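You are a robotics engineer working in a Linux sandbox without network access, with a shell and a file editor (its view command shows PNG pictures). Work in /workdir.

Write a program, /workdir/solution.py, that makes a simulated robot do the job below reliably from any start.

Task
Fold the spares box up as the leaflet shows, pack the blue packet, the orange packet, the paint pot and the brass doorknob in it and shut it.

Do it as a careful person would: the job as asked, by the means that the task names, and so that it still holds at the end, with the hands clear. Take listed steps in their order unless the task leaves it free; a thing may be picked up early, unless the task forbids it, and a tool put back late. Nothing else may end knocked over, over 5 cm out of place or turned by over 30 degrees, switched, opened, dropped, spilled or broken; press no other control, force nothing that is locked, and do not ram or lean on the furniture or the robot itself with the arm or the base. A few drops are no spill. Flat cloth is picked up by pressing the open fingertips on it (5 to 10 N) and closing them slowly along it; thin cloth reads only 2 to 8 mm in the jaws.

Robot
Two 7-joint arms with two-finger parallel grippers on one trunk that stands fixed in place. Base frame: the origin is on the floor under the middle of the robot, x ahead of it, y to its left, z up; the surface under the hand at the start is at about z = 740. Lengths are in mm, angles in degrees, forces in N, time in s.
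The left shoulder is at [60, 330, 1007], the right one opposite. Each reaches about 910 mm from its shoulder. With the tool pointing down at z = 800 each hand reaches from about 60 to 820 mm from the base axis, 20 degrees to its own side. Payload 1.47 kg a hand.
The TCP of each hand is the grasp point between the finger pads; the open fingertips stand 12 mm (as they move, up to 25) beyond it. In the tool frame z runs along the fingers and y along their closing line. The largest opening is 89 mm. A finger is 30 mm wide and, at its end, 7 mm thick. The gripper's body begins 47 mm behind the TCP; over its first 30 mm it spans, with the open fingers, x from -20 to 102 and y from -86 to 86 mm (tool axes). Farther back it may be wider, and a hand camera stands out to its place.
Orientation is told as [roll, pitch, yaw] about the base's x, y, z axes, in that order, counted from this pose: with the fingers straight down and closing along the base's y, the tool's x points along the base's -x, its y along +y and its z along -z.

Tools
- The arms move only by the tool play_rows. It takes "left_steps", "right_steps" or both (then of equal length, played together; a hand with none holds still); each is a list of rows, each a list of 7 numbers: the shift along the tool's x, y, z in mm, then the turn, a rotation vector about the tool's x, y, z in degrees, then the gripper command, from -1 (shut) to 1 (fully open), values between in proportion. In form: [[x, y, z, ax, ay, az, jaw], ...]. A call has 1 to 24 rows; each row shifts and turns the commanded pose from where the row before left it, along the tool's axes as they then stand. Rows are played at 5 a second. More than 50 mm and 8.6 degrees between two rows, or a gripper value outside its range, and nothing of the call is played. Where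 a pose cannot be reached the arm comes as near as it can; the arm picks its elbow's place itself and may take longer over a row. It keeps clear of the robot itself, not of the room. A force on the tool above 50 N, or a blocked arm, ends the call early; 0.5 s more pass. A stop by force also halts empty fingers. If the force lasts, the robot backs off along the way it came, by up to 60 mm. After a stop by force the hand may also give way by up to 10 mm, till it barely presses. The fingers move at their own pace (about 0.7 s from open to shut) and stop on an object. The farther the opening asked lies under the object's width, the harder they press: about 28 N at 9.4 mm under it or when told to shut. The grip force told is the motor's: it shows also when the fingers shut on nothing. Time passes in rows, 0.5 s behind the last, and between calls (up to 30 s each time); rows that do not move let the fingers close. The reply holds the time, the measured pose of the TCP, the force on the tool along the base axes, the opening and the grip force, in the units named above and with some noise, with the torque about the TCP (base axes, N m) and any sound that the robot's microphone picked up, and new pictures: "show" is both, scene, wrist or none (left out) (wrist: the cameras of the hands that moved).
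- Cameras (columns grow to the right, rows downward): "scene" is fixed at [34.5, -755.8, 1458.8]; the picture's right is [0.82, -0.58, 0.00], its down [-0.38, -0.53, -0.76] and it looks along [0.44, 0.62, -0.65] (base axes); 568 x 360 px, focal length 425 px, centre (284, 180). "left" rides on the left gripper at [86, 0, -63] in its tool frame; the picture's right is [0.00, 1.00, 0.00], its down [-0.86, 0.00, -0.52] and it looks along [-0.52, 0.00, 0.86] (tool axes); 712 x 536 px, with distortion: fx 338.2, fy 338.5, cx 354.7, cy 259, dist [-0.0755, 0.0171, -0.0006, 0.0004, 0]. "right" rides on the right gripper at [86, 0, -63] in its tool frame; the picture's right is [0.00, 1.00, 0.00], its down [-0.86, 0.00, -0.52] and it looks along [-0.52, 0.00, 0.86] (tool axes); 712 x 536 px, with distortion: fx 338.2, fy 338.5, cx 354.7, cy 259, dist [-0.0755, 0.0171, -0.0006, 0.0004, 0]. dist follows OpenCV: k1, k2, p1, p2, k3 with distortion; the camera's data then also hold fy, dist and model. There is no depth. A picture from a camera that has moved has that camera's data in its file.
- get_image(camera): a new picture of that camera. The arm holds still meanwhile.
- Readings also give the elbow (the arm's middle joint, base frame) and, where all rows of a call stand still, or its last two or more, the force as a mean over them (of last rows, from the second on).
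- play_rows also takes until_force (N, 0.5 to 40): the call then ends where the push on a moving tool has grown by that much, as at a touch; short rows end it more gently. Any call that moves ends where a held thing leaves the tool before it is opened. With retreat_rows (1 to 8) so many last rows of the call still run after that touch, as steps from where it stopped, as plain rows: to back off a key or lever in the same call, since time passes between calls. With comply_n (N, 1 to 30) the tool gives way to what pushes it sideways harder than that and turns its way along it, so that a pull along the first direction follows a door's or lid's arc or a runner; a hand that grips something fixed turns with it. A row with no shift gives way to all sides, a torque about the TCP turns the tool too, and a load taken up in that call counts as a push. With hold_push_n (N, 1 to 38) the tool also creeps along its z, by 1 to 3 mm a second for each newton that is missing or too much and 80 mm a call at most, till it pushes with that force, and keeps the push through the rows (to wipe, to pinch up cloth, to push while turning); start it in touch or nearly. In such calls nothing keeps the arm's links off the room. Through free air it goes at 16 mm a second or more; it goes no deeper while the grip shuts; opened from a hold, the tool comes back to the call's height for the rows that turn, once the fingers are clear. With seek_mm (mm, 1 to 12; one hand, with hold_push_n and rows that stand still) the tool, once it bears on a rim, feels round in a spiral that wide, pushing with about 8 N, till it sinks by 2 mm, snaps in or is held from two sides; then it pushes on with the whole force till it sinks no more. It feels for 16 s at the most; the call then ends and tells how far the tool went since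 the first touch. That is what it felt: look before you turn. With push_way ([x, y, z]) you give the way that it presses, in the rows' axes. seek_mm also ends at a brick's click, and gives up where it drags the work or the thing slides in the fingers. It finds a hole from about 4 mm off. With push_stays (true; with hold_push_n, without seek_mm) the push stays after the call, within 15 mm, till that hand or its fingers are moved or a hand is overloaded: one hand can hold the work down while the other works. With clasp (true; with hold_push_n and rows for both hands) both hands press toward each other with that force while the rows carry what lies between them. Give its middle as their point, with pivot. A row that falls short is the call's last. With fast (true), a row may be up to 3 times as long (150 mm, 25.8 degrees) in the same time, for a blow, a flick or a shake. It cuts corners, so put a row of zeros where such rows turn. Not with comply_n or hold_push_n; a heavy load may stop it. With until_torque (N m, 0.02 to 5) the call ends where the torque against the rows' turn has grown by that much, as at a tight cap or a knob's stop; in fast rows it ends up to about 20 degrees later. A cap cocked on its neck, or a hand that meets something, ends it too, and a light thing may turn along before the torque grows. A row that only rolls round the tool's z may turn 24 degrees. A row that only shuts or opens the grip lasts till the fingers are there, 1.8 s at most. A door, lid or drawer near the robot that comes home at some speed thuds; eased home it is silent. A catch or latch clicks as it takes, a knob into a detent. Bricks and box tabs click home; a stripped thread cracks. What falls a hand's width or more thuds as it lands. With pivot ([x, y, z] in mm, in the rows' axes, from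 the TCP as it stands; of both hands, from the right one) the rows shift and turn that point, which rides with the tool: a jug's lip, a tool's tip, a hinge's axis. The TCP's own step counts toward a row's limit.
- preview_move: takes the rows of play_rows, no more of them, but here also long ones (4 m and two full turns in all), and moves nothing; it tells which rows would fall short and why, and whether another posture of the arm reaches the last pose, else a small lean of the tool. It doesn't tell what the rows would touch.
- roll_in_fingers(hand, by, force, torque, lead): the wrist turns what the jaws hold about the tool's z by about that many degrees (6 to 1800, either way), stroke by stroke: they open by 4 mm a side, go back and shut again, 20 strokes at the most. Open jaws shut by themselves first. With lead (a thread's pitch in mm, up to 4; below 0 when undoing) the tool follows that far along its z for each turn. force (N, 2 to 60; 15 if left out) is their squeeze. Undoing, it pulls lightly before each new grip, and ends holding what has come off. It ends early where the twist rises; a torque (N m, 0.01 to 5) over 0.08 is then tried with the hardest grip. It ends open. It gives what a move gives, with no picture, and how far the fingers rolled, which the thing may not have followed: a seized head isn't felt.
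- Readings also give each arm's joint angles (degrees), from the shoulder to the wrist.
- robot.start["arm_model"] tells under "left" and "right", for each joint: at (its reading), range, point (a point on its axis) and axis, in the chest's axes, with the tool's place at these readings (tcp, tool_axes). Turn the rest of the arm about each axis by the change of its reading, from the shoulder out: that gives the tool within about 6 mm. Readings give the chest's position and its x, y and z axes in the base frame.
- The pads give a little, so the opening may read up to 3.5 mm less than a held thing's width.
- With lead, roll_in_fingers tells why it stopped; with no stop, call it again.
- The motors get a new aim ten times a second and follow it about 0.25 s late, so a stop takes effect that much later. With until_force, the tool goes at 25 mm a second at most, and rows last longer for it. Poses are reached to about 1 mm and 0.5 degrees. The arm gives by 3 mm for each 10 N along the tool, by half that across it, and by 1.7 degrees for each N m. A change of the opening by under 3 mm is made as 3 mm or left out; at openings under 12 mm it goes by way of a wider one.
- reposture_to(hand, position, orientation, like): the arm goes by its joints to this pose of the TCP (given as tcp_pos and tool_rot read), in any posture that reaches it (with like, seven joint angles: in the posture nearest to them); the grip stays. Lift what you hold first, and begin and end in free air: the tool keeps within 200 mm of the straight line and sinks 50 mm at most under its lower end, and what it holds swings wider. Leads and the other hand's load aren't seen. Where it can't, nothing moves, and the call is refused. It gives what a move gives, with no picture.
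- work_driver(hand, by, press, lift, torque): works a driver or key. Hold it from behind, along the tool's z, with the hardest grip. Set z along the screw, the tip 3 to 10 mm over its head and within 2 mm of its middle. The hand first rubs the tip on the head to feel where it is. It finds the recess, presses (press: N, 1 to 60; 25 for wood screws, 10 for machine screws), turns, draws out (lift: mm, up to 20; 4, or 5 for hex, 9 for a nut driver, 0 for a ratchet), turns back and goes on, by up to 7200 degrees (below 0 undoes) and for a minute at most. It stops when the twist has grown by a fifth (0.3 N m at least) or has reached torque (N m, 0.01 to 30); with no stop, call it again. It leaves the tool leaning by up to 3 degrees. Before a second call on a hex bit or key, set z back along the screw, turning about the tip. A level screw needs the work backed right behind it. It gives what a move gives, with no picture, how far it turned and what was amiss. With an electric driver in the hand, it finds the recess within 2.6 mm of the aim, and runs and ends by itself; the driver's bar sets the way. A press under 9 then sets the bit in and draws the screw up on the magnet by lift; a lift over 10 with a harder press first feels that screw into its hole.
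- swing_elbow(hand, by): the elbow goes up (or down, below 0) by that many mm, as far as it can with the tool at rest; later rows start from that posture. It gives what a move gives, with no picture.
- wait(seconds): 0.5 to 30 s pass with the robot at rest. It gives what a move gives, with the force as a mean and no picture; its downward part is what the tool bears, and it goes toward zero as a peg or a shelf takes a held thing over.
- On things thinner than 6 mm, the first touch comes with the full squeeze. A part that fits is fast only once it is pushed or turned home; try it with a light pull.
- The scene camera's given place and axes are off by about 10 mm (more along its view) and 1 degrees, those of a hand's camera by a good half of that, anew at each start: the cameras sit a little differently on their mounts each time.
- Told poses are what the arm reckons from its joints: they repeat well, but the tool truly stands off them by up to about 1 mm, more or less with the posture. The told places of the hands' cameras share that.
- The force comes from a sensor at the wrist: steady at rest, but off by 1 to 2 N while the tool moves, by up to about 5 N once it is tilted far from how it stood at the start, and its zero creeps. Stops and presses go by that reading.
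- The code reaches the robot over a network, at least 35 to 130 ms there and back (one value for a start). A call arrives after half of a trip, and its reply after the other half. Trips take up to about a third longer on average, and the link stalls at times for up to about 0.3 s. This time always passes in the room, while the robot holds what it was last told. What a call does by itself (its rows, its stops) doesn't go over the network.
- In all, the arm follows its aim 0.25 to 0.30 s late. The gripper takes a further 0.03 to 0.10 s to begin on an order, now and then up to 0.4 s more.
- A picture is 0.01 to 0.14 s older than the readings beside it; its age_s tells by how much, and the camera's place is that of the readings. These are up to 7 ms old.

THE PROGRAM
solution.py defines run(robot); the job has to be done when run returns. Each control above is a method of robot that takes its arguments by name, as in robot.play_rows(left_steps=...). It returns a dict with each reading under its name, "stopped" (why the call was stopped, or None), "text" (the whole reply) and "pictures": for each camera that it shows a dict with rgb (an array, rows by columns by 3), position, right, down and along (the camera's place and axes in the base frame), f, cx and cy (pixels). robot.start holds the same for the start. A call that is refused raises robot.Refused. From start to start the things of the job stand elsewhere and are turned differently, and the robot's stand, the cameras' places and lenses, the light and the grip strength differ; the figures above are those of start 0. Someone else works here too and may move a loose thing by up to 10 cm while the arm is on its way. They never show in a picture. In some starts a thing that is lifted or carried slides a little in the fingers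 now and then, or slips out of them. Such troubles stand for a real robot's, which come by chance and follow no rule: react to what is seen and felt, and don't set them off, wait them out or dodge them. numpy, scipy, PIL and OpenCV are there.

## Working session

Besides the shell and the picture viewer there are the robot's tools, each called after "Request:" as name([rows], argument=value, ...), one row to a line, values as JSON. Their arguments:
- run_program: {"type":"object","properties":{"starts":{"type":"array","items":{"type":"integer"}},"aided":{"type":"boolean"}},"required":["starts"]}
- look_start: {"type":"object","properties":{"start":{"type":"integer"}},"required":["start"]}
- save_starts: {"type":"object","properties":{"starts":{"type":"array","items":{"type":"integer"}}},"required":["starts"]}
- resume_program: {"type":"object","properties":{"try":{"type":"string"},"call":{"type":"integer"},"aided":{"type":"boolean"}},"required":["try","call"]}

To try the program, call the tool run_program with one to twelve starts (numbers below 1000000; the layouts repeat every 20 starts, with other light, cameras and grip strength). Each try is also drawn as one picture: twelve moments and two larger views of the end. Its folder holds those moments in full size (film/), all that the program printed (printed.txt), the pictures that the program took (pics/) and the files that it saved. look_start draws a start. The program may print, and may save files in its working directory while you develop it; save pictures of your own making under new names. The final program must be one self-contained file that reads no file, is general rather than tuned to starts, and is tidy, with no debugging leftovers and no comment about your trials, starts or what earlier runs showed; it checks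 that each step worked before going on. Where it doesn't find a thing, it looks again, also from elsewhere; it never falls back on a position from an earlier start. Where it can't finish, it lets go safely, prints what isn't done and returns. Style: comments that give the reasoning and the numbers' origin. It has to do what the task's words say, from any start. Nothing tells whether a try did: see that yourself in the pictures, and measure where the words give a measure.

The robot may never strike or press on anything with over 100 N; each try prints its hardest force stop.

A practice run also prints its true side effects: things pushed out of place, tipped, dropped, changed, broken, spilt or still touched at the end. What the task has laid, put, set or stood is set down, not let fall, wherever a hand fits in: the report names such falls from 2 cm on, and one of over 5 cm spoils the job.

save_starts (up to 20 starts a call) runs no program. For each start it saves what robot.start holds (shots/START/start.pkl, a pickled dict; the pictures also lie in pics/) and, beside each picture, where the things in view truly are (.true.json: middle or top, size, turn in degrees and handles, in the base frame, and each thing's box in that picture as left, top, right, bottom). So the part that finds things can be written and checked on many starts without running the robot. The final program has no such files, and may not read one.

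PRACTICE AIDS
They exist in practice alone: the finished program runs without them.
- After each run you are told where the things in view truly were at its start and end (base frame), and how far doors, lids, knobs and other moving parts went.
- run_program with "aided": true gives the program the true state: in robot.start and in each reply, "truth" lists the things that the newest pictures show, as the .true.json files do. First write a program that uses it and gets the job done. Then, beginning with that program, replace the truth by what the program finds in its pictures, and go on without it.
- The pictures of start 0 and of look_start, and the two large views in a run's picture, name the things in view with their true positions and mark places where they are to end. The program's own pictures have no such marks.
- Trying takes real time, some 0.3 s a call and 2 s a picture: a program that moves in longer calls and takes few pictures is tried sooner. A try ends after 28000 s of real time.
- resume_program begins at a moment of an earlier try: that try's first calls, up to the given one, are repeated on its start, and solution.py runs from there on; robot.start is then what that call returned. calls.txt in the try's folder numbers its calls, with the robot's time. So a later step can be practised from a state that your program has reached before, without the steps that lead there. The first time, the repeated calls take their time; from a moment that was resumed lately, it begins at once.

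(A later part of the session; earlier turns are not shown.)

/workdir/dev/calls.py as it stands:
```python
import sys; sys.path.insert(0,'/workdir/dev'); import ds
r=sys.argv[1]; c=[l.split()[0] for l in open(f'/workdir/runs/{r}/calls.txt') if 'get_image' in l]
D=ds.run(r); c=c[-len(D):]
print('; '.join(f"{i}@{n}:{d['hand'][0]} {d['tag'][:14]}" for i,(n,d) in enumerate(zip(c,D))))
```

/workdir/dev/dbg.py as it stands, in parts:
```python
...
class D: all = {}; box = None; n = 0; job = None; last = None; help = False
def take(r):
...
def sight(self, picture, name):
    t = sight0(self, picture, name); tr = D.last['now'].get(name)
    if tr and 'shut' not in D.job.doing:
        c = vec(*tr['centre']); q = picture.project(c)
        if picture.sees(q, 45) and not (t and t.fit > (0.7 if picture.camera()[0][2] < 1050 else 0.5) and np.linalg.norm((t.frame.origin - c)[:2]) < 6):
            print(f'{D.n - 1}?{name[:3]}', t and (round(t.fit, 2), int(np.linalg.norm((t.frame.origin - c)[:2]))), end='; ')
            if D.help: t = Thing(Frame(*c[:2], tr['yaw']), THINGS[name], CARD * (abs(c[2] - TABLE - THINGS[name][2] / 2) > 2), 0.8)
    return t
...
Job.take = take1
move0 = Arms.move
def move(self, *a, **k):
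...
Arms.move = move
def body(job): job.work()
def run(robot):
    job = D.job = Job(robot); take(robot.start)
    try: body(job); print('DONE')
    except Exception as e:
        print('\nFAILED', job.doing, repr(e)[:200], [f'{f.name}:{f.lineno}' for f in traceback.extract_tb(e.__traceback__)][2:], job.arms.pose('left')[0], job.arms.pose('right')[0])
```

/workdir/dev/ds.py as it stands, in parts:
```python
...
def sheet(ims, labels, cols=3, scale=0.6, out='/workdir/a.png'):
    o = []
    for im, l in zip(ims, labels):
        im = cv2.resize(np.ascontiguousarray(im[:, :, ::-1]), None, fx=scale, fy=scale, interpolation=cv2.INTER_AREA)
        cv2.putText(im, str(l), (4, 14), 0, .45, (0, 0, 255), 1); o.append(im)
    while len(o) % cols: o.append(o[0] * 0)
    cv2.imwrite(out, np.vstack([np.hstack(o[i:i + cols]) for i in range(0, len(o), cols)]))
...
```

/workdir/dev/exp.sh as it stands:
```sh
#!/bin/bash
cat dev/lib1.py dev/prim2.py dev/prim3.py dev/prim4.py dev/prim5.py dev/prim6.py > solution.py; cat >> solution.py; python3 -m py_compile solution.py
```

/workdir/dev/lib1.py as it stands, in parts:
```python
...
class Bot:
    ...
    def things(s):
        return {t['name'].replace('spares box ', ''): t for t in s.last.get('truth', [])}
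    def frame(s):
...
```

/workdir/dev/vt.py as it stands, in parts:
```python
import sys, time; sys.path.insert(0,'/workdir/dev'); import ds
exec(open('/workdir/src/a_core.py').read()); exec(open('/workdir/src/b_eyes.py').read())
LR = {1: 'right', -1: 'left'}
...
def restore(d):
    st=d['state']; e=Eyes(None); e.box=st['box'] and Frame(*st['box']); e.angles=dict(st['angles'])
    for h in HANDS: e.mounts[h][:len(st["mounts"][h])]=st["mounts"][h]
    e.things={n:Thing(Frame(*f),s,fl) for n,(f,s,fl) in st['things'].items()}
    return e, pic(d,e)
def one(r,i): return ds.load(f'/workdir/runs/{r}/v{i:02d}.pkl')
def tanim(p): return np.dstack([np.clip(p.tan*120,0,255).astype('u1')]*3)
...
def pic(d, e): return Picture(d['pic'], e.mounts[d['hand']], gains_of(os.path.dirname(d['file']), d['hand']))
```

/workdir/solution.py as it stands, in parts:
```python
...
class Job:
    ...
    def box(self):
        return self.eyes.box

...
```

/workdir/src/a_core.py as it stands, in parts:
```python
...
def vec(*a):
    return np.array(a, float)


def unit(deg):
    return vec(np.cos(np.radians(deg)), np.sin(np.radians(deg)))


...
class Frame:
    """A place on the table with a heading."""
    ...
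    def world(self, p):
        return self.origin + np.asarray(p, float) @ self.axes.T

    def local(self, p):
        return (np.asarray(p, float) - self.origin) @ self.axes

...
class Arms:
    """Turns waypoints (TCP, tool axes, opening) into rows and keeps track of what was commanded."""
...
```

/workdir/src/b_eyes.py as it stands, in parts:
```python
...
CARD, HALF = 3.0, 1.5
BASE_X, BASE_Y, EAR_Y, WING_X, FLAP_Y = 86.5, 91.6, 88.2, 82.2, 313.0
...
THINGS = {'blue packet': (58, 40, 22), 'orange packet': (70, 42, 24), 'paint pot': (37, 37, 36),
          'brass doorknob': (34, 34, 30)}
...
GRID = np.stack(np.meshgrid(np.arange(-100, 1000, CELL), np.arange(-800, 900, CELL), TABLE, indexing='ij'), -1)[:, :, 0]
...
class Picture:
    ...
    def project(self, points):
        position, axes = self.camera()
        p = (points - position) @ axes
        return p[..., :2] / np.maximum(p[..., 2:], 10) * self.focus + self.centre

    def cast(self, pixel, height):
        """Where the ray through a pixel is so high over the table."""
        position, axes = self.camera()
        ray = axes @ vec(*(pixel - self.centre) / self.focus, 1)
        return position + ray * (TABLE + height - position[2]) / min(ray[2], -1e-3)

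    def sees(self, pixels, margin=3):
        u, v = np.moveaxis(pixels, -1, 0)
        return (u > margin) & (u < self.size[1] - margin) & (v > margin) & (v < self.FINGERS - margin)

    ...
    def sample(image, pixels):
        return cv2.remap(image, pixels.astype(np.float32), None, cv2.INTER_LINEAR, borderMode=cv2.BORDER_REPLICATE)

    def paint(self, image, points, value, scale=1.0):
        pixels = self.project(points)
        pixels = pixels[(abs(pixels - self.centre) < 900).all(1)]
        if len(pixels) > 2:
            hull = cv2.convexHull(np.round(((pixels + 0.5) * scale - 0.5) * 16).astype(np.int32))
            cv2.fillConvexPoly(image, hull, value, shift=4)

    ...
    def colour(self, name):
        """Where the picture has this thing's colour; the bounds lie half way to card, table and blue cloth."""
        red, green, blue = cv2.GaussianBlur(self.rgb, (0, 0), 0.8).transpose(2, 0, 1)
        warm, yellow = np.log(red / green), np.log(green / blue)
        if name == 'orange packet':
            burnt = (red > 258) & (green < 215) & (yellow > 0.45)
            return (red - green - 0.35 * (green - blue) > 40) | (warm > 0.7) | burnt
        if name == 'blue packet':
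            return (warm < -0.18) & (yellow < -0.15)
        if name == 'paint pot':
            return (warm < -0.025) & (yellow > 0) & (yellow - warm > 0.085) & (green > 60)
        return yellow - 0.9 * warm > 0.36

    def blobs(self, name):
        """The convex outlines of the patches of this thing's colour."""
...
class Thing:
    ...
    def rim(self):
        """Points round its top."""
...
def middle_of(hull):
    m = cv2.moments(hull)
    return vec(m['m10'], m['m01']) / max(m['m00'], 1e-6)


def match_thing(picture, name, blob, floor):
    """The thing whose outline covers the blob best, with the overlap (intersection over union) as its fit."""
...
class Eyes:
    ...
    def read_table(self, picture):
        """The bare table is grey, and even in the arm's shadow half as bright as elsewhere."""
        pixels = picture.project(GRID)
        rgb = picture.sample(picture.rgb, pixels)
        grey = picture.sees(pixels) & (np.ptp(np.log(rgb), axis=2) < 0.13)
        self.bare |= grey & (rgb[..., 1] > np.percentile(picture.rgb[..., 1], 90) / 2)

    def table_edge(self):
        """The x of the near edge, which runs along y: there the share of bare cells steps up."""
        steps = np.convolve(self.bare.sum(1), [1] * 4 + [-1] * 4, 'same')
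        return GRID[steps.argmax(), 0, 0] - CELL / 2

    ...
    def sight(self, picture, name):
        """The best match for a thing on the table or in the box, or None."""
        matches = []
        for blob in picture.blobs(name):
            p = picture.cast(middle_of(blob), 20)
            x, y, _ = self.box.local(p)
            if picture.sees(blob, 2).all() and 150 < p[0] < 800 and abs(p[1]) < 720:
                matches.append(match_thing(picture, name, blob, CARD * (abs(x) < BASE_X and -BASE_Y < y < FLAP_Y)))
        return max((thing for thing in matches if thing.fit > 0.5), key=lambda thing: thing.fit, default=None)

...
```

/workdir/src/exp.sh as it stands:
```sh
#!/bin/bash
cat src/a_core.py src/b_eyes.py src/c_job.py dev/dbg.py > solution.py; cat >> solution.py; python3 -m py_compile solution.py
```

Request:
run_program(starts=[3,4,5,6], aided=true)

```text
start 3: the program ran to its end; ended at 725 s after 381 calls; force stops 0; side effects: none; picture: runs/065_start3/film.png
truly, at the start (base frame, mm): spares box middle [484.0, -136.0, 741.0], turned 27.0 degrees; blue packet middle [485.0, -519.0, 751.0], turned -165.0 degrees; spares box inside top [483.0, -135.0, 743.0], turned 27.0 degrees; orange packet middle [407.0, -416.0, 752.0], turned 46.0 degrees; paint pot middle [573.0, -592.0, 758.0], turned 27.0 degrees; brass doorknob middle [521.0, -420.0, 755.0], turned 72.0 degrees; spares box back wall middle [431.0, -33.0, 741.0], turned to -0.0 degrees (shut 90.0, open 0.0); spares box right back ear middle [530.0, 16.0, 741.0], turned to 0.0 degrees (shut 90.0, open 0.0); spares box lid middle [381.0, 65.0, 741.0], turned to -0.0 degrees (shut 90.0, open 0.0); spares box right side middle [582.0, -86.0, 741.0], turned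 to 0.0 degrees (shut 90.0, open 0.0); spares box left back ear middle [333.0, -84.0, 741.0], turned to 0.0 degrees (shut 90.0, open 0.0); spares box right lid wing middle [469.0, 114.0, 741.0], turned to 0.0 degrees (shut 90.0, open 0.0); spares box left side middle [385.0, -187.0, 741.0], turned to 0.0 degrees (shut 90.0, open 0.0); spares box left lid wing middle [290.0, 22.0, 741.0], turned to 0.0 degrees (shut 90.0, open 0.0); spares box left front ear middle [439.0, -291.0, 741.0], turned to -0.0 degrees (shut 90.0, open 0.0); spares box front wall middle [536.0, -240.0, 741.0], turned to -0.0 degrees (shut 90.0, open 0.0)
truly, at the end (base frame, mm): spares box middle [448.0, -7.0, 741.0], turned 2.0 degrees; spares box inside top [448.0, -5.0, 743.0], turned 2.0 degrees; spares box right lid wing middle [527.0, 0.0, 771.0], turned to 96.4 degrees (shut 90.0, open 0.0); spares box right side middle [534.0, -4.0, 766.0], turned to 90.4 degrees (shut 90.0, open 0.0); spares box lid middle [447.0, 0.0, 789.0], turned to 92.6 degrees (shut 90.0, open 0.0); spares box wall top middle [450.0, -95.0, 790.0], turned to 90.5 degrees (shut 90.0, open 0.0); spares box right front ear middle [508.0, -93.0, 765.0], turned to 89.6 degrees (shut 90.0, open 0.0); spares box right back ear middle [504.0, 84.0, 765.0], turned to 89.4 degrees (shut 90.0, open 0.0); spares box lid flap middle [450.0, -87.0, 770.0], turned to 87.0 degrees (shut 90.0, open 0.0); spares box inner wall middle [450.0, -91.0, 766.0], turned to 88.7 degrees (shut 90.0, open 0.0); spares box front wall middle [451.0, -98.0, 766.0], turned to 89.4 degrees (shut 90.0, open 0.0); spares box back wall middle [445.0, 86.0, 766.0], turned to 87.4 degrees (shut 90.0, open 0.0); spares box left lid wing middle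 [368.0, -5.0, 771.0], turned to 97.9 degrees (shut 90.0, open 0.0); spares box left side middle [362.0, -9.0, 766.0], turned to 91.5 degrees (shut 90.0, open 0.0); spares box leaflet middle [793.0, 81.0, 873.0], turned -90.0 degrees
truly, parts that move: spares box back wall turns from 90 (shut) to 0 (open) degrees: -0 at the start, -0.1 to 90.5 on the way, 87.4 at the end; spares box right back ear turns from 90 (shut) to 0 (open) degrees: 0 at the start, -72.7 to 158.3 on the way, 89.4 at the end; spares box lid turns from 90 (shut) to 0 (open) degrees: -0 at the start, -0 to 92.6 on the way, 92.6 at the end; spares box right side turns from 90 (shut) to 0 (open) degrees: 0 at the start, 0 to 159.2 on the way, 90.4 at the end; spares box left back ear turns from 90 (shut) to 0 (open) degrees: 0 at the start, -77.2 to 160.1 on the way, 89.5 at the end; spares box right lid wing turns from 90 (shut) to 0 (open) degrees: 0 at the start, 0 to 166.3 on the way, 96.4 at the end; spares box left side turns from 90 (shut) to 0 (open) degrees: 0 at the start, 0 to 160.6 on the way, 91.5 at the end; spares box left lid wing turns from 90 (shut) to 0 (open) degrees: 0 at the start, -0.1 to 168.9 on the way, 97.9 at the end
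cal 0.72 q 0.72 [-0.5 -0. ] -0.2 n 12; 14?ora None; making room for the blank: the grip is empty
18?ora None; AGAIN making room for the blank; edge 338.0 n 24; at [444.   3.] 1.1; clickclick DONE

start 4: the program ran to its end; ended at 730 s after 383 calls; force stops 0; side effects: none; picture: runs/065_start4/film.png
truly, at the start (base frame, mm): spares box middle [361.0, 74.0, 741.0], turned 3.0 degrees; blue packet middle [402.0, -390.0, 751.0], turned 38.0 degrees; spares box inside top [361.0, 76.0, 743.0], turned 3.0 degrees; orange packet middle [581.0, -309.0, 752.0], turned 142.0 degrees; paint pot middle [476.0, -292.0, 758.0], turned -107.0 degrees; brass doorknob middle [450.0, -218.0, 755.0], turned 112.0 degrees; spares box right front ear middle [477.0, -38.0, 741.0], turned to -0.0 degrees (shut 90.0, open 0.0); spares box right side middle [472.0, 79.0, 741.0], turned to 0.0 degrees (shut 90.0, open 0.0); spares box front wall middle [366.0, -42.0, 741.0], turned to -0.0 degrees (shut 90.0, open 0.0); spares box wall top middle [368.0, -69.0, 741.0], turned to -0.0 degrees (shut 90.0, open 0.0); spares box inner wall middle [369.0, -96.0, 741.0], turned to 0.0 degrees (shut 90.0, open 0.0); spares box right back ear middle [466.0, 194.0, 741.0], turned to 0.0 degrees (shut 90.0, open 0.0); spares box left front ear middle [256.0, -48.0, 741.0], turned to -0.0 degrees (shut 90.0, open 0.0); spares box back wall middle [356.0, 190.0, 741.0], turned to -0.0 degrees (shut 90.0, open 0.0); spares box left side middle [251.0, 69.0, 741.0], turned to 0.0 degrees (shut 90.0, open 0.0); spares box left back ear middle [246.0, 184.0, 741.0], turned to 0.0 degrees (shut 90.0, open 0.0)
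truly, at the end (base frame, mm): spares box middle [396.0, -57.0, 741.0], turned -1.0 degrees; spares box inside top [396.0, -55.0, 743.0], turned -1.0 degrees; spares box right lid wing middle [476.0, -54.0, 771.0], turned to 96.9 degrees (shut 90.0, open 0.0); spares box right side middle [482.0, -58.0, 766.0], turned to 90.1 degrees (shut 90.0, open 0.0); spares box lid middle [396.0, -50.0, 789.0], turned to 92.7 degrees (shut 90.0, open 0.0); spares box wall top middle [394.0, -146.0, 789.0], turned to 90.8 degrees (shut 90.0, open 0.0); spares box right front ear middle [451.0, -146.0, 765.0], turned to 89.6 degrees (shut 90.0, open 0.0); spares box lid flap middle [394.0, -137.0, 769.0], turned to 86.9 degrees (shut 90.0, open 0.0); spares box inner wall middle [394.0, -142.0, 766.0], turned to 88.4 degrees (shut 90.0, open 0.0); spares box front wall middle [394.0, -149.0, 766.0], turned to 89.4 degrees (shut 90.0, open 0.0); spares box back wall middle [397.0, 36.0, 766.0], turned to 87.4 degrees (shut 90.0, open 0.0); spares box left lid wing middle [316.0, -52.0, 771.0], turned to 95.8 degrees (shut 90.0, open 0.0); spares box left side middle [309.0, -56.0, 766.0], turned to 90.1 degrees (shut 90.0, open 0.0); spares box leaflet middle [726.0, 301.0, 873.0], turned -84.0 degrees
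truly, parts that move: spares box right front ear turns from 90 (shut) to 0 (open) degrees: -0 at the start, -68.8 to 158.2 on the way, 89.6 at the end; spares box right side turns from 90 (shut) to 0 (open) degrees: 0 at the start, 0 to 157.9 on the way, 90.1 at the end; spares box front wall turns from 90 (shut) to 0 (open) degrees: -0 at the start, -0 to 90.6 on the way, 89.4 at the end; spares box wall top turns from 90 (shut) to 0 (open) degrees: -0 at the start, -0 to 98.4 on the way, 90.8 at the end; spares box inner wall turns from 90 (shut) to 0 (open) degrees: 0 at the start, 0 to 101.6 on the way, 88.4 at the end; spares box right back ear turns from 90 (shut) to 0 (open) degrees: 0 at the start, -68.8 to 156.7 on the way, 89.4 at the end; spares box left front ear turns from 90 (shut) to 0 (open) degrees: -0 at the start, -75.5 to 155.8 on the way, 89.6 at the end; spares box back wall turns from 90 (shut) to 0 (open) degrees: -0 at the start, -0.1 to 90.5 on the way, 87.4 at the end
cal 0.86 q 0.68 [-0.1 -0.4] -0.0 n 12; edge 242.0 n 21; at [396. -56.] 0.1; clickclick 41 [0,-3] f93 t80/91 i90/88; DONE

start 5: the program ran to its end; ended at 734 s after 399 calls; force stops 0; side effects: none; picture: runs/065_start5/film.png
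truly, at the start (base frame, mm): spares box middle [340.0, 207.0, 741.0], turned -1.0 degrees; blue packet middle [424.0, -98.0, 751.0], turned -25.0 degrees; spares box inside top [340.0, 209.0, 743.0], turned -1.0 degrees; orange packet middle [509.0, -212.0, 752.0], turned 174.0 degrees; paint pot middle [317.0, -47.0, 758.0], turned 171.0 degrees; brass doorknob middle [257.0, -86.0, 755.0], turned 62.0 degrees; spares box right side middle [451.0, 206.0, 741.0], turned to 0.0 degrees (shut 90.0, open 0.0); spares box right front ear middle [449.0, 88.0, 741.0], turned to -0.0 degrees (shut 90.0, open 0.0); spares box right back ear middle [452.0, 321.0, 741.0], turned to 0.0 degrees (shut 90.0, open 0.0); spares box front wall middle [338.0, 91.0, 741.0], turned to -0.0 degrees (shut 90.0, open 0.0); spares box back wall middle [341.0, 323.0, 741.0], turned to -0.0 degrees (shut 90.0, open 0.0); spares box wall top middle [338.0, 64.0, 741.0], turned to -0.0 degrees (shut 90.0, open 0.0); spares box inner wall middle [338.0, 37.0, 741.0], turned to 0.0 degrees (shut 90.0, open 0.0); spares box left side middle [229.0, 208.0, 741.0], turned to 0.0 degrees (shut 90.0, open 0.0); spares box left front ear middle [228.0, 91.0, 741.0], turned to -0.0 degrees (shut 90.0, open 0.0); spares box leaflet middle [632.0, 421.0, 873.0], turned -80.0 degrees
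truly, at the end (base frame, mm): spares box middle [375.0, -75.0, 741.0], turned -1.0 degrees; spares box inside top [375.0, -73.0, 743.0], turned -1.0 degrees; spares box right lid wing middle [455.0, -73.0, 771.0], turned to 97.7 degrees (shut 90.0, open 0.0); spares box right side middle [462.0, -77.0, 766.0], turned to 90.0 degrees (shut 90.0, open 0.0); spares box lid middle [375.0, -68.0, 789.0], turned to 92.6 degrees (shut 90.0, open 0.0); spares box wall top middle [374.0, -164.0, 789.0], turned to 94.0 degrees (shut 90.0, open 0.0); spares box right front ear middle [431.0, -164.0, 766.0], turned to 89.6 degrees (shut 90.0, open 0.0); spares box right back ear middle [436.0, 12.0, 765.0], turned to 89.4 degrees (shut 90.0, open 0.0); spares box lid flap middle [374.0, -155.0, 770.0], turned to 87.0 degrees (shut 90.0, open 0.0); spares box inner wall middle [374.0, -160.0, 765.0], turned to 85.1 degrees (shut 90.0, open 0.0); spares box front wall middle [374.0, -167.0, 766.0], turned to 89.4 degrees (shut 90.0, open 0.0); spares box back wall middle [377.0, 17.0, 766.0], turned to 87.4 degrees (shut 90.0, open 0.0); spares box left lid wing middle [296.0, -70.0, 771.0], turned to 97.4 degrees (shut 90.0, open 0.0); spares box left side middle [289.0, -74.0, 766.0], turned to 90.2 degrees (shut 90.0, open 0.0); blue work shorts middle [862.0, -150.0, 743.0], its own corners (two of the hem, then the upper outer ends) [[1100.0, -467.0, 747.0], [1100.0, 167.0, 747.0], [620.0, 48.0, 747.0], [621.0, -345.0, 751.0]], the middle of its top edge [620.0, -150.0, 742.0], 100% lying open
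truly, parts that move: spares box right side turns from 90 (shut) to 0 (open) degrees: 0 at the start, 0 to 157.8 on the way, 90 at the end; spares box right front ear turns from 90 (shut) to 0 (open) degrees: -0 at the start, -68.6 to 156 on the way, 89.6 at the end; spares box right back ear turns from 90 (shut) to 0 (open) degrees: 0 at the start, -68.6 to 158.2 on the way, 89.4 at the end; spares box front wall turns from 90 (shut) to 0 (open) degrees: -0 at the start, -0 to 90.6 on the way, 89.4 at the end; spares box back wall turns from 90 (shut) to 0 (open) degrees: -0 at the start, -0.1 to 90.5 on the way, 87.4 at the end; spares box wall top turns from 90 (shut) to 0 (open) degrees: -0 at the start, -0 to 98.3 on the way, 94 at the end; spares box inner wall turns from 90 (shut) to 0 (open) degrees: 0 at the start, 0 to 100.4 on the way, 85.1 at the end; spares box left side turns from 90 (shut) to 0 (open) degrees: 0 at the start, 0 to 158.5 on the way, 90.2 at the end
cal 0.83 q 0.97 [-0.5 -0.1] -0.1 n 12; edge 190.0 n 22; at [370. -65.] -0.3; AGAIN folding the flap up; DONE

start 6: the program ran to its end; ended at 776 s after 411 calls; force stops 0; side effects: none; picture: runs/065_start6/film.png
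truly, at the start (base frame, mm): spares box middle [412.0, 110.0, 741.0], turned 4.0 degrees; blue packet middle [434.0, -324.0, 751.0], turned 18.0 degrees; spares box inside top [412.0, 112.0, 743.0], turned 4.0 degrees; orange packet middle [430.0, -229.0, 752.0], turned -52.0 degrees; paint pot middle [245.0, -61.0, 758.0], turned 38.0 degrees; brass doorknob middle [261.0, -203.0, 755.0], turned -50.0 degrees; spares box right side middle [523.0, 117.0, 741.0], turned to 0.0 degrees (shut 90.0, open 0.0); spares box front wall middle [419.0, -5.0, 741.0], turned to -0.0 degrees (shut 90.0, open 0.0); spares box right front ear middle [530.0, 0.0, 741.0], turned to -0.0 degrees (shut 90.0, open 0.0); spares box wall top middle [421.0, -33.0, 741.0], turned to -0.0 degrees (shut 90.0, open 0.0); spares box inner wall middle [423.0, -60.0, 741.0], turned to 0.0 degrees (shut 90.0, open 0.0); spares box back wall middle [405.0, 226.0, 741.0], turned to -0.0 degrees (shut 90.0, open 0.0); spares box left side middle [302.0, 103.0, 741.0], turned to 0.0 degrees (shut 90.0, open 0.0); spares box right back ear middle [515.0, 232.0, 741.0], turned to 0.0 degrees (shut 90.0, open 0.0); spares box left front ear middle [309.0, -14.0, 741.0], turned to -0.0 degrees (shut 90.0, open 0.0); spares box left back ear middle [295.0, 218.0, 741.0], turned to 0.0 degrees (shut 90.0, open 0.0)
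truly, at the end (base frame, mm): spares box middle [378.0, -67.0, 741.0], turned 0.0 degrees; spares box inside top [378.0, -65.0, 743.0], turned 0.0 degrees; spares box right lid wing middle [457.0, -63.0, 771.0], turned to 97.6 degrees (shut 90.0, open 0.0); spares box right side middle [464.0, -67.0, 766.0], turned to 90.5 degrees (shut 90.0, open 0.0); spares box lid middle [378.0, -60.0, 789.0], turned to 92.8 degrees (shut 90.0, open 0.0); spares box wall top middle [377.0, -155.0, 789.0], turned to 93.8 degrees (shut 90.0, open 0.0); spares box right front ear middle [435.0, -155.0, 765.0], turned to 89.6 degrees (shut 90.0, open 0.0); spares box right back ear middle [437.0, 22.0, 765.0], turned to 89.4 degrees (shut 90.0, open 0.0); spares box lid flap middle [377.0, -147.0, 769.0], turned to 86.8 degrees (shut 90.0, open 0.0); spares box inner wall middle [377.0, -152.0, 765.0], turned to 85.4 degrees (shut 90.0, open 0.0); spares box front wall middle [377.0, -159.0, 766.0], turned to 89.4 degrees (shut 90.0, open 0.0); spares box back wall middle [378.0, 26.0, 766.0], turned to 87.4 degrees (shut 90.0, open 0.0); spares box left lid wing middle [298.0, -63.0, 770.0], turned to 96.0 degrees (shut 90.0, open 0.0); spares box left side middle [292.0, -67.0, 766.0], turned to 91.5 degrees (shut 90.0, open 0.0)
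truly, parts that move: spares box right side turns from 90 (shut) to 0 (open) degrees: 0 at the start, 0 to 158.3 on the way, 90.5 at the end; spares box front wall turns from 90 (shut) to 0 (open) degrees: -0 at the start, -0 to 90.7 on the way, 89.4 at the end; spares box right front ear turns from 90 (shut) to 0 (open) degrees: -0 at the start, -70.3 to 157 on the way, 89.6 at the end; spares box wall top turns from 90 (shut) to 0 (open) degrees: -0 at the start, -0 to 98.7 on the way, 93.8 at the end; spares box inner wall turns from 90 (shut) to 0 (open) degrees: 0 at the start, 0 to 109.2 on the way, 85.4 at the end; spares box back wall turns from 90 (shut) to 0 (open) degrees: -0 at the start, -0.1 to 90.5 on the way, 87.4 at the end; spares box left side turns from 90 (shut) to 0 (open) degrees: 0 at the start, 0 to 159.1 on the way, 91.5 at the end; spares box right back ear turns from 90 (shut) to 0 (open) degrees: 0 at the start, -70.3 to 156.8 on the way, 89.4 at the end
cal 0.91 q 0.97 [ 0.8 -0.4] 0.2 n 12; 13?ora None; 15?ora (0.51, 18); making room for the blank: the grip is empty
AGAIN making room for the blank; edge 190.0 n 27; at [376. -66.] 0.2; clickclick DONE
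```

```bash
cd /workdir && python3 - <<'E'
exec(open('/workdir/dev/vt.py').read())
np.set_printoptions(suppress=True, linewidth=200, legacy='1.25')
ims=[];L=[]
for r,I in (('065_start3',range(14,21)),('065_start6',range(13,21))):
    for i in I:
        d=one(r,i); e,p=restore(d)
        o=[]
        for n in THINGS:
            t=e.sight(p,n); tr=d['now'].get(n)
            if tr: o.append(f"{n[:3]} {np.round(tr['centre'][:2]).astype(int).tolist()}"+(f" {t.fit:.2f} {np.linalg.norm(t.frame.origin[:2]-tr['centre'][:2]):.0f}" if t else ' -'))
        print(r,i,'|'.join(o))
        ims.append(d['pic']['rgb'][:400]);L.append(f'{r[4:]} {i}')
ds.sheet(ims,L,4,.42)
E
```

```text
065_start3 14 blu [485, -519] 0.93 2|ora [407, -416] -|pai [573, -592] 0.96 3|bra [521, -420] 0.82 1
065_start3 15 blu [485, -519] 0.92 2|ora [407, -416] -|pai [573, -592] -|bra [521, -420] 0.95 2
065_start3 16 blu [485, -519] -|ora [407, -416] -|pai [573, -592] -|bra [474, -443] -
065_start3 17 blu [485, -519] -|ora [407, -416] 0.91 2|pai [573, -592] -|bra [474, -443] 0.70 3
065_start3 18 blu [485, -519] 0.93 2|ora [407, -416] -|pai [573, -592] 0.96 4|bra [474, -443] 0.79 2
065_start3 19 blu [485, -519] 0.94 2|ora [407, -416] -|bra [474, -443] 0.94 3
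065_start3 20 blu [485, -519] 0.95 2|ora [407, -416] 0.98 1|pai [573, -592] -|bra [576, -460] -
065_start6 13 blu [434, -324] 0.90 2|ora [430, -229] -|pai [245, -61] -|bra [261, -203] 0.84 1
065_start6 14 blu [434, -324] -|ora [430, -229] -|pai [245, -61] -|bra [261, -203] -
065_start6 15 blu [434, -324] 0.92 2|ora [430, -229] 0.51 18|pai [245, -61] -|bra [261, -203] 0.69 2
065_start6 16 blu [434, -324] 0.96 1|ora [430, -229] 0.96 0|pai [245, -61] -|bra [261, -203] -
065_start6 17 blu [436, -393] -|ora [430, -229] 0.97 1|pai [245, -61] -|bra [261, -203] -
065_start6 18 blu [436, -393] -|ora [329, -377] -|pai [245, -61] 0.95 2|bra [261, -203] 0.92 1
065_start6 19 blu [436, -393] -|ora [329, -377] -|pai [245, -61] 0.97 3|bra [243, -280] -
065_start6 20 blu [436, -393] 0.89 2|ora [329, -377] 0.90 1|pai [245, -61] -|bra [243, -280] 0.78 0
```

View /workdir/a.png

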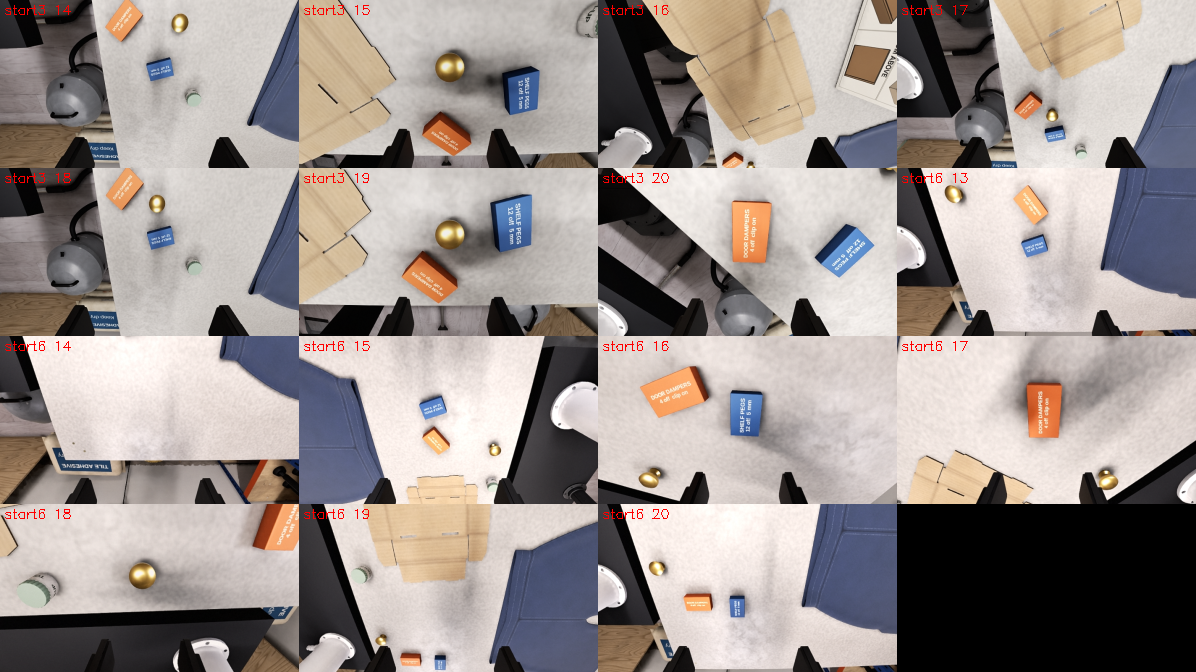

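```bash
cd /workdir && cat > dev/things.py <<'E'
exec(open('/workdir/dev/vt.py').read())
np.set_printoptions(suppress=True, linewidth=200, legacy='1.25')
import glob
runs=sys.argv[1:]; tot={n:[0,0] for n in THINGS}
for r in runs:
    out=[]
    for i,d in enumerate(ds.run(r)):
        if d['hand']!='right' or not any(k in d['tag'] for k in('room','pack')) or not d['state']['box']: continue
        e,p=restore(d)
        if d['poses']['right'][2]<50 : continue
        for n in THINGS:
            tr=d['now'].get(n); t=e.sight(p,n)
            c=tr and vec(*tr['centre'])
            if t and t.fit>0.5 and (not tr or np.linalg.norm((t.frame.origin-c)[:2])>25) : out.append(f"{i}FALSE {n[:3]} {t.fit:.2f}")
            if not tr: continue
            b=p.project(c+vec(*[(x,y,z) for x in(-1,1) for y in (-1,1) for z in (-1,1)])*(max(THINGS[n][:2])/2+2,max(THINGS[n][:2])/2+2,THINGS[n][2]/2))
            if not p.sees(b,3).all(): continue
            tot[n][1]+=1
            if t and t.fit>0.7 and np.linalg.norm((t.frame.origin-c)[:2])<6: tot[n][0]+=1; continue
            u,v=p.project(c+Z*THINGS[n][2]/2).round().astype(int); col=np.median(p.rgb[v-8:v+9,u-8:u+9].reshape(-1,3),0).round()
            out.append(f"{i}{n[:3]}"+(f" {t.fit:.2f},{np.linalg.norm((t.frame.origin-c)[:2]):.0f}" if t else ' -')+(f" {col.astype(int).tolist()}" if n[:3]!='bra' or not t else ''))
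    if out: print(r,'; '.join(out),flush=True)
print(tot)
E
ls -d runs/05[5-9]* runs/06* | xargs -n1 basename | while read r; do [ -f runs/$r/v12.pkl ] && echo $r; done > /tmp/runs.txt; cat /tmp/runs.txt | tr '\n' ' '; (python3 dev/things.py $(awk 'NR%2==0' /tmp/runs.txt) > /tmp/a.txt 2>&1 & python3 dev/things.py $(awk 'NR%2==1' /tmp/runs.txt) > /tmp/b.txt 2>&1; wait); cat /tmp/a.txt /tmp/b.txt
```

```text
055_start0 057_start1 057_start12 057_start7 057_start9 058_start1 058_start12 058_start14 058_start4 058_start7 058_start9 059_start9 061_start9 062_start1 062_start12 062_start14 062_start7 063_start2 065_start3 065_start4 065_start5 065_start6 057_start1 12FALSE blu 0.72; 13bra 0.68,4; 16FALSE blu 0.72; 17bra 0.55,6; 63FALSE blu 0.56; 64blu - [102, 130, 177]
057_start7 19bra 0.68,3
058_start1 12FALSE blu 0.72; 13bra 0.64,4; 16FALSE blu 0.72; 17bra 0.65,5
058_start7 13FALSE blu 0.60; 19bra 0.67,2
059_start9 20pai 0.70,8 [258, 263, 261]; 20bra 0.67,1
062_start1 13bra 0.70,2; 18bra 0.70,1
062_start14 12bra 0.70,2; 19FALSE blu 0.56; 20bra 0.67,1
063_start2 12bra 0.69,4; 17FALSE blu 0.80; 17bra 0.69,4
065_start4 19bra 0.66,3
065_start6 12bra 0.66,1; 13ora - [249, 218, 168]; 15ora 0.51,18 [250, 216, 157]; 15bra 0.69,2
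{'blue packet': [68, 69], 'orange packet': [57, 59], 'paint pot': [60, 61], 'brass doorknob': [39, 55]}
057_start9 12pai - [263, 263, 262]; 13ora - [264, 249, 190]; 14ora - [264, 257, 202]; 16bra 0.66,4
058_start9 12pai - [263, 263, 262]; 13ora - [264, 249, 191]; 15pai - [263, 263, 262]; 16ora - [264, 255, 201]; 21bra 0.56,2
062_start12 12bra 0.60,0; 21bra 0.66,2
065_start3 22bra 0.69,3
{'blue packet': [59, 59], 'orange packet': [50, 54], 'paint pot': [41, 44], 'brass doorknob': [49, 54]}
```

```bash
cd /workdir && python3 - <<'E'
exec(open('/workdir/dev/vt.py').read())
np.set_printoptions(suppress=True, linewidth=200, legacy='1.25')
ims=[];L=[]
for r,i in (('063_start2',17),('057_start1',12),('057_start1',63),('057_start1',64),('058_start7',13),('062_start14',19)):
    d=one(r,i); e,p=restore(d); t=e.sight(p,'blue packet'); im=d['pic']['rgb'].copy()
    if t: print(r,i,t.frame.origin.round(),t.size,d['truth'].get('blue packet',{}).get('centre')); cv2.polylines(im,[p.project(t.rim()).round().astype(np.int32)],True,(255,0,255),2)
    ims.append(im[:330]);L.append(f'{r} {i}')
ds.sheet(ims,L,3,.5)
for r,i in (('065_start6',13),('065_start6',15),('065_start6',16),('065_start6',20),('065_start6',12),('057_start9',13),('057_start9',14)):
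    d=one(r,i); e,p=restore(d); tr=d['now'].get('orange packet'); o=''
    if tr:
        f=Frame(*tr['centre'][:2],tr['yaw']); q=p.project(f.world([(x,y,24) for x in range(-30,31,3) for y in (-17,17)]))
        o=np.median(p.sample(p.rgb,q[None])[0],0).round()
    c=p.rgb[:305][(abs(p.tan[:305]-1)<.25)]
    print(r,i,o,'card',len(c),c[np.argsort(c[:,1])][int(len(c)*.9):].mean(0).round() if len(c)>5000 else '')
E
```

```text
063_start2 17 [703. -10. 740.] (58, 40, 22) [451.0, -378.0, 751.0]
057_start1 12 [ 212. -673.  740.] (58, 40, 22) [607.0, -370.0, 751.0]
057_start1 63 [ 229. -642.  740.] (58, 40, 22) [337.0, 169.0, 751.0]
058_start7 13 [ 648. -190.  740.] (40, 22, 58) [403.0, -170.0, 751.0]
062_start14 19 [681.  25. 740.] (40, 22, 58) [345.0, -468.0, 751.0]
065_start6 13 [253. 196. 128.] card 3385 
065_start6 15 [253. 201. 127.] card 446 
065_start6 16 [251. 175. 112.] card 1260 
065_start6 20 [253. 185. 114.] card 2324 
065_start6 12 [245. 170. 120.] card 45387 [240. 221. 187.]
057_start9 13 [265. 226. 144.] card 21432 [265. 260. 224.]
057_start9 14 [264. 231. 139.] card 24827 [265. 265. 233.]
```

View /workdir/a.png

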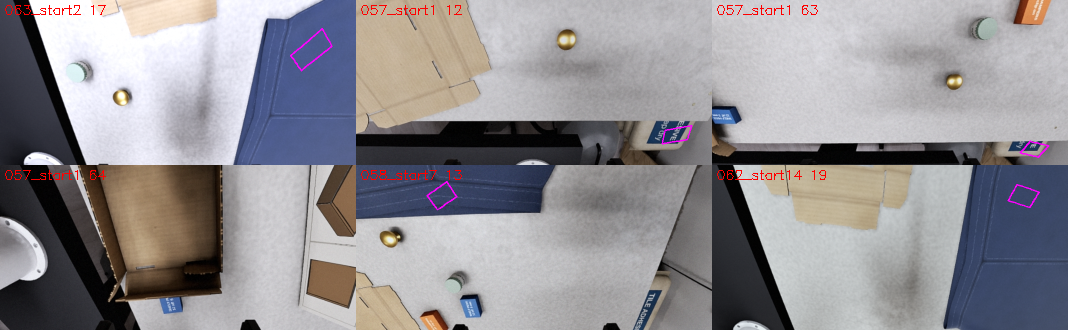

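```bash
cd /workdir && python3 - <<'E'
p='src/b_eyes.py'; s=open(p).read()
s=s.replace("""            burnt = (red > 258) & (green < 215) & (yellow > 0.45)
            return (red - green - 0.35 * (green - blue) > 40) | (warm > 0.7) | burnt
""","""            glaring = (red > 240) & (warm > 0.19) & (yellow > 0.36)
            return (red - green - 0.35 * (green - blue) > 40) | (warm > 0.7) | glaring
""")
s=s.replace('''        """The bare table is grey, and even in the arm's shadow half as bright as elsewhere."""
        pixels = picture.project(GRID)
        rgb = picture.sample(picture.rgb, pixels)
        grey = picture.sees(pixels) & (np.ptp(np.log(rgb), axis=2) < 0.13)
        self.bare |= grey & (rgb[..., 1] > np.percentile(picture.rgb[..., 1], 90) / 2)
''','''        self.bare |= picture.shows_table(GRID)
''')
s=s.replace('''    def paint(self, image, points, value, scale=1.0):
''','''    def shows_table(self, points):
        """The bare table is grey, and even in the arm's shadow half as bright as elsewhere."""
        pixels = self.project(points)
        rgb = self.sample(self.rgb, pixels)
        bright = rgb[..., 1] > np.percentile(self.rgb[..., 1], 90) / 2
        return self.sees(pixels) & bright & (np.ptp(np.log(rgb), axis=2) < 0.13)

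    def paint(self, image, points, value, scale=1.0):
''')
s=s.replace('''        """The best match for a thing on the table or in the box, or None."""
        matches = []
        for blob in picture.blobs(name):
            p = picture.cast(middle_of(blob), 20)
            x, y, _ = self.box.local(p)
            if picture.sees(blob, 2).all() and 150 < p[0] < 800 and abs(p[1]) < 720:
                matches.append(match_thing(picture, name, blob, CARD * (abs(x) < BASE_X and -BASE_Y < y < FLAP_Y)))
''','''        """The best match for a thing, or None.  One that isn't on the card must have bare table beside it."""
        matches, ring = [], vec(*[(*55 * unit(a), -20) for a in range(0, 360, 10)])
        for blob in picture.blobs(name):
            p = picture.cast(middle_of(blob), 20)
            x, y, _ = self.box.local(p)
            on_card = abs(x) < BASE_X and -BASE_Y < y < FLAP_Y
            on_table = self.table_edge() < p[0] < 800 and abs(p[1]) < 720 and picture.shows_table(p + ring[None]).sum() > 5
            if picture.sees(blob, 2).all() and (on_card or on_table):
                matches.append(match_thing(picture, name, blob, CARD * on_card))
''')
open(p,'w').write(s)
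p='dev/vt.py'; s=open(p).read()
s=s.replace("    return e, pic(d,e)\n","    if 'bare' in st: e.bare=np.unpackbits(st['bare'])[:e.bare.size].reshape(e.bare.shape)>0\n    return e, pic(d,e)\n")
open(p,'w').write(s)
p='dev/things.py'; s=open(p).read()
s=s.replace("        if d['poses']","        if i==12: e.read_table(p)\n        if d['poses']")
s=s.replace("            out.append(f\"{i}{n[:3]}\"","            if t and n[:3]=='bra' and t.fit>.55: continue\n            out.append(f\"{i}{n[:3]}\"")
open(p,'w').write(s)
E
(python3 dev/things.py $(awk 'NR%2==0' /tmp/runs.txt) > /tmp/a.txt 2>&1 & python3 dev/things.py $(awk 'NR%2==1' /tmp/runs.txt) > /tmp/b.txt 2>&1; wait); cat /tmp/a.txt /tmp/b.txt; python3 dev/calls.py 065_start5 | tr ';' '\n' | grep -i -B1 -A1 flap | tr '\n' ';'; grep -c . runs/065_start5/calls.txt
```

```text
057_start1 64blu - [102, 130, 177]
058_start7 13FALSE blu 0.60
059_start9 20pai 0.70,8 [258, 263, 261]
{'blue packet': [68, 69], 'orange packet': [59, 59], 'paint pot': [60, 61], 'brass doorknob': [39, 55]}
057_start9 12pai - [263, 263, 262]; 13ora - [264, 249, 190]; 14ora - [264, 257, 202]
058_start9 12pai - [263, 263, 262]; 13ora - [264, 249, 191]; 15pai - [263, 263, 262]; 16ora - [264, 255, 201]
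{'blue packet': [59, 59], 'orange packet': [50, 54], 'paint pot': [41, 44], 'brass doorknob': [49, 54]}
399
```

```bash
cd /workdir && python3 - <<'E'
p='dev/dbg.py'; s=open(p).read()
# report clicks from every call, not only a move's last
a=s.index("move0 = Arms.move"); b=s.index("def body(job)")
s=s[:a]+s[b:]
s=s.replace("    job = D.job = Job(robot); take(robot.start)\n","""    class R:
        def __getattr__(self, k): return getattr(robot, k)
        def play_rows(self, **k):
            r = robot.play_rows(**k)
            for w in ('click', 'thud', 'crack'):
                if w in r['text']: print(w * r['text'].count(w), end=' ')
            return r
    job = D.job = Job(R()); take(robot.start)
""")
s=s.replace("if picture.sees(q, 45) and","if picture.sees(q, 60) and")
open(p,'w').write(s)
E
echo "" | src/exp.sh
```

```text
(no output)
```

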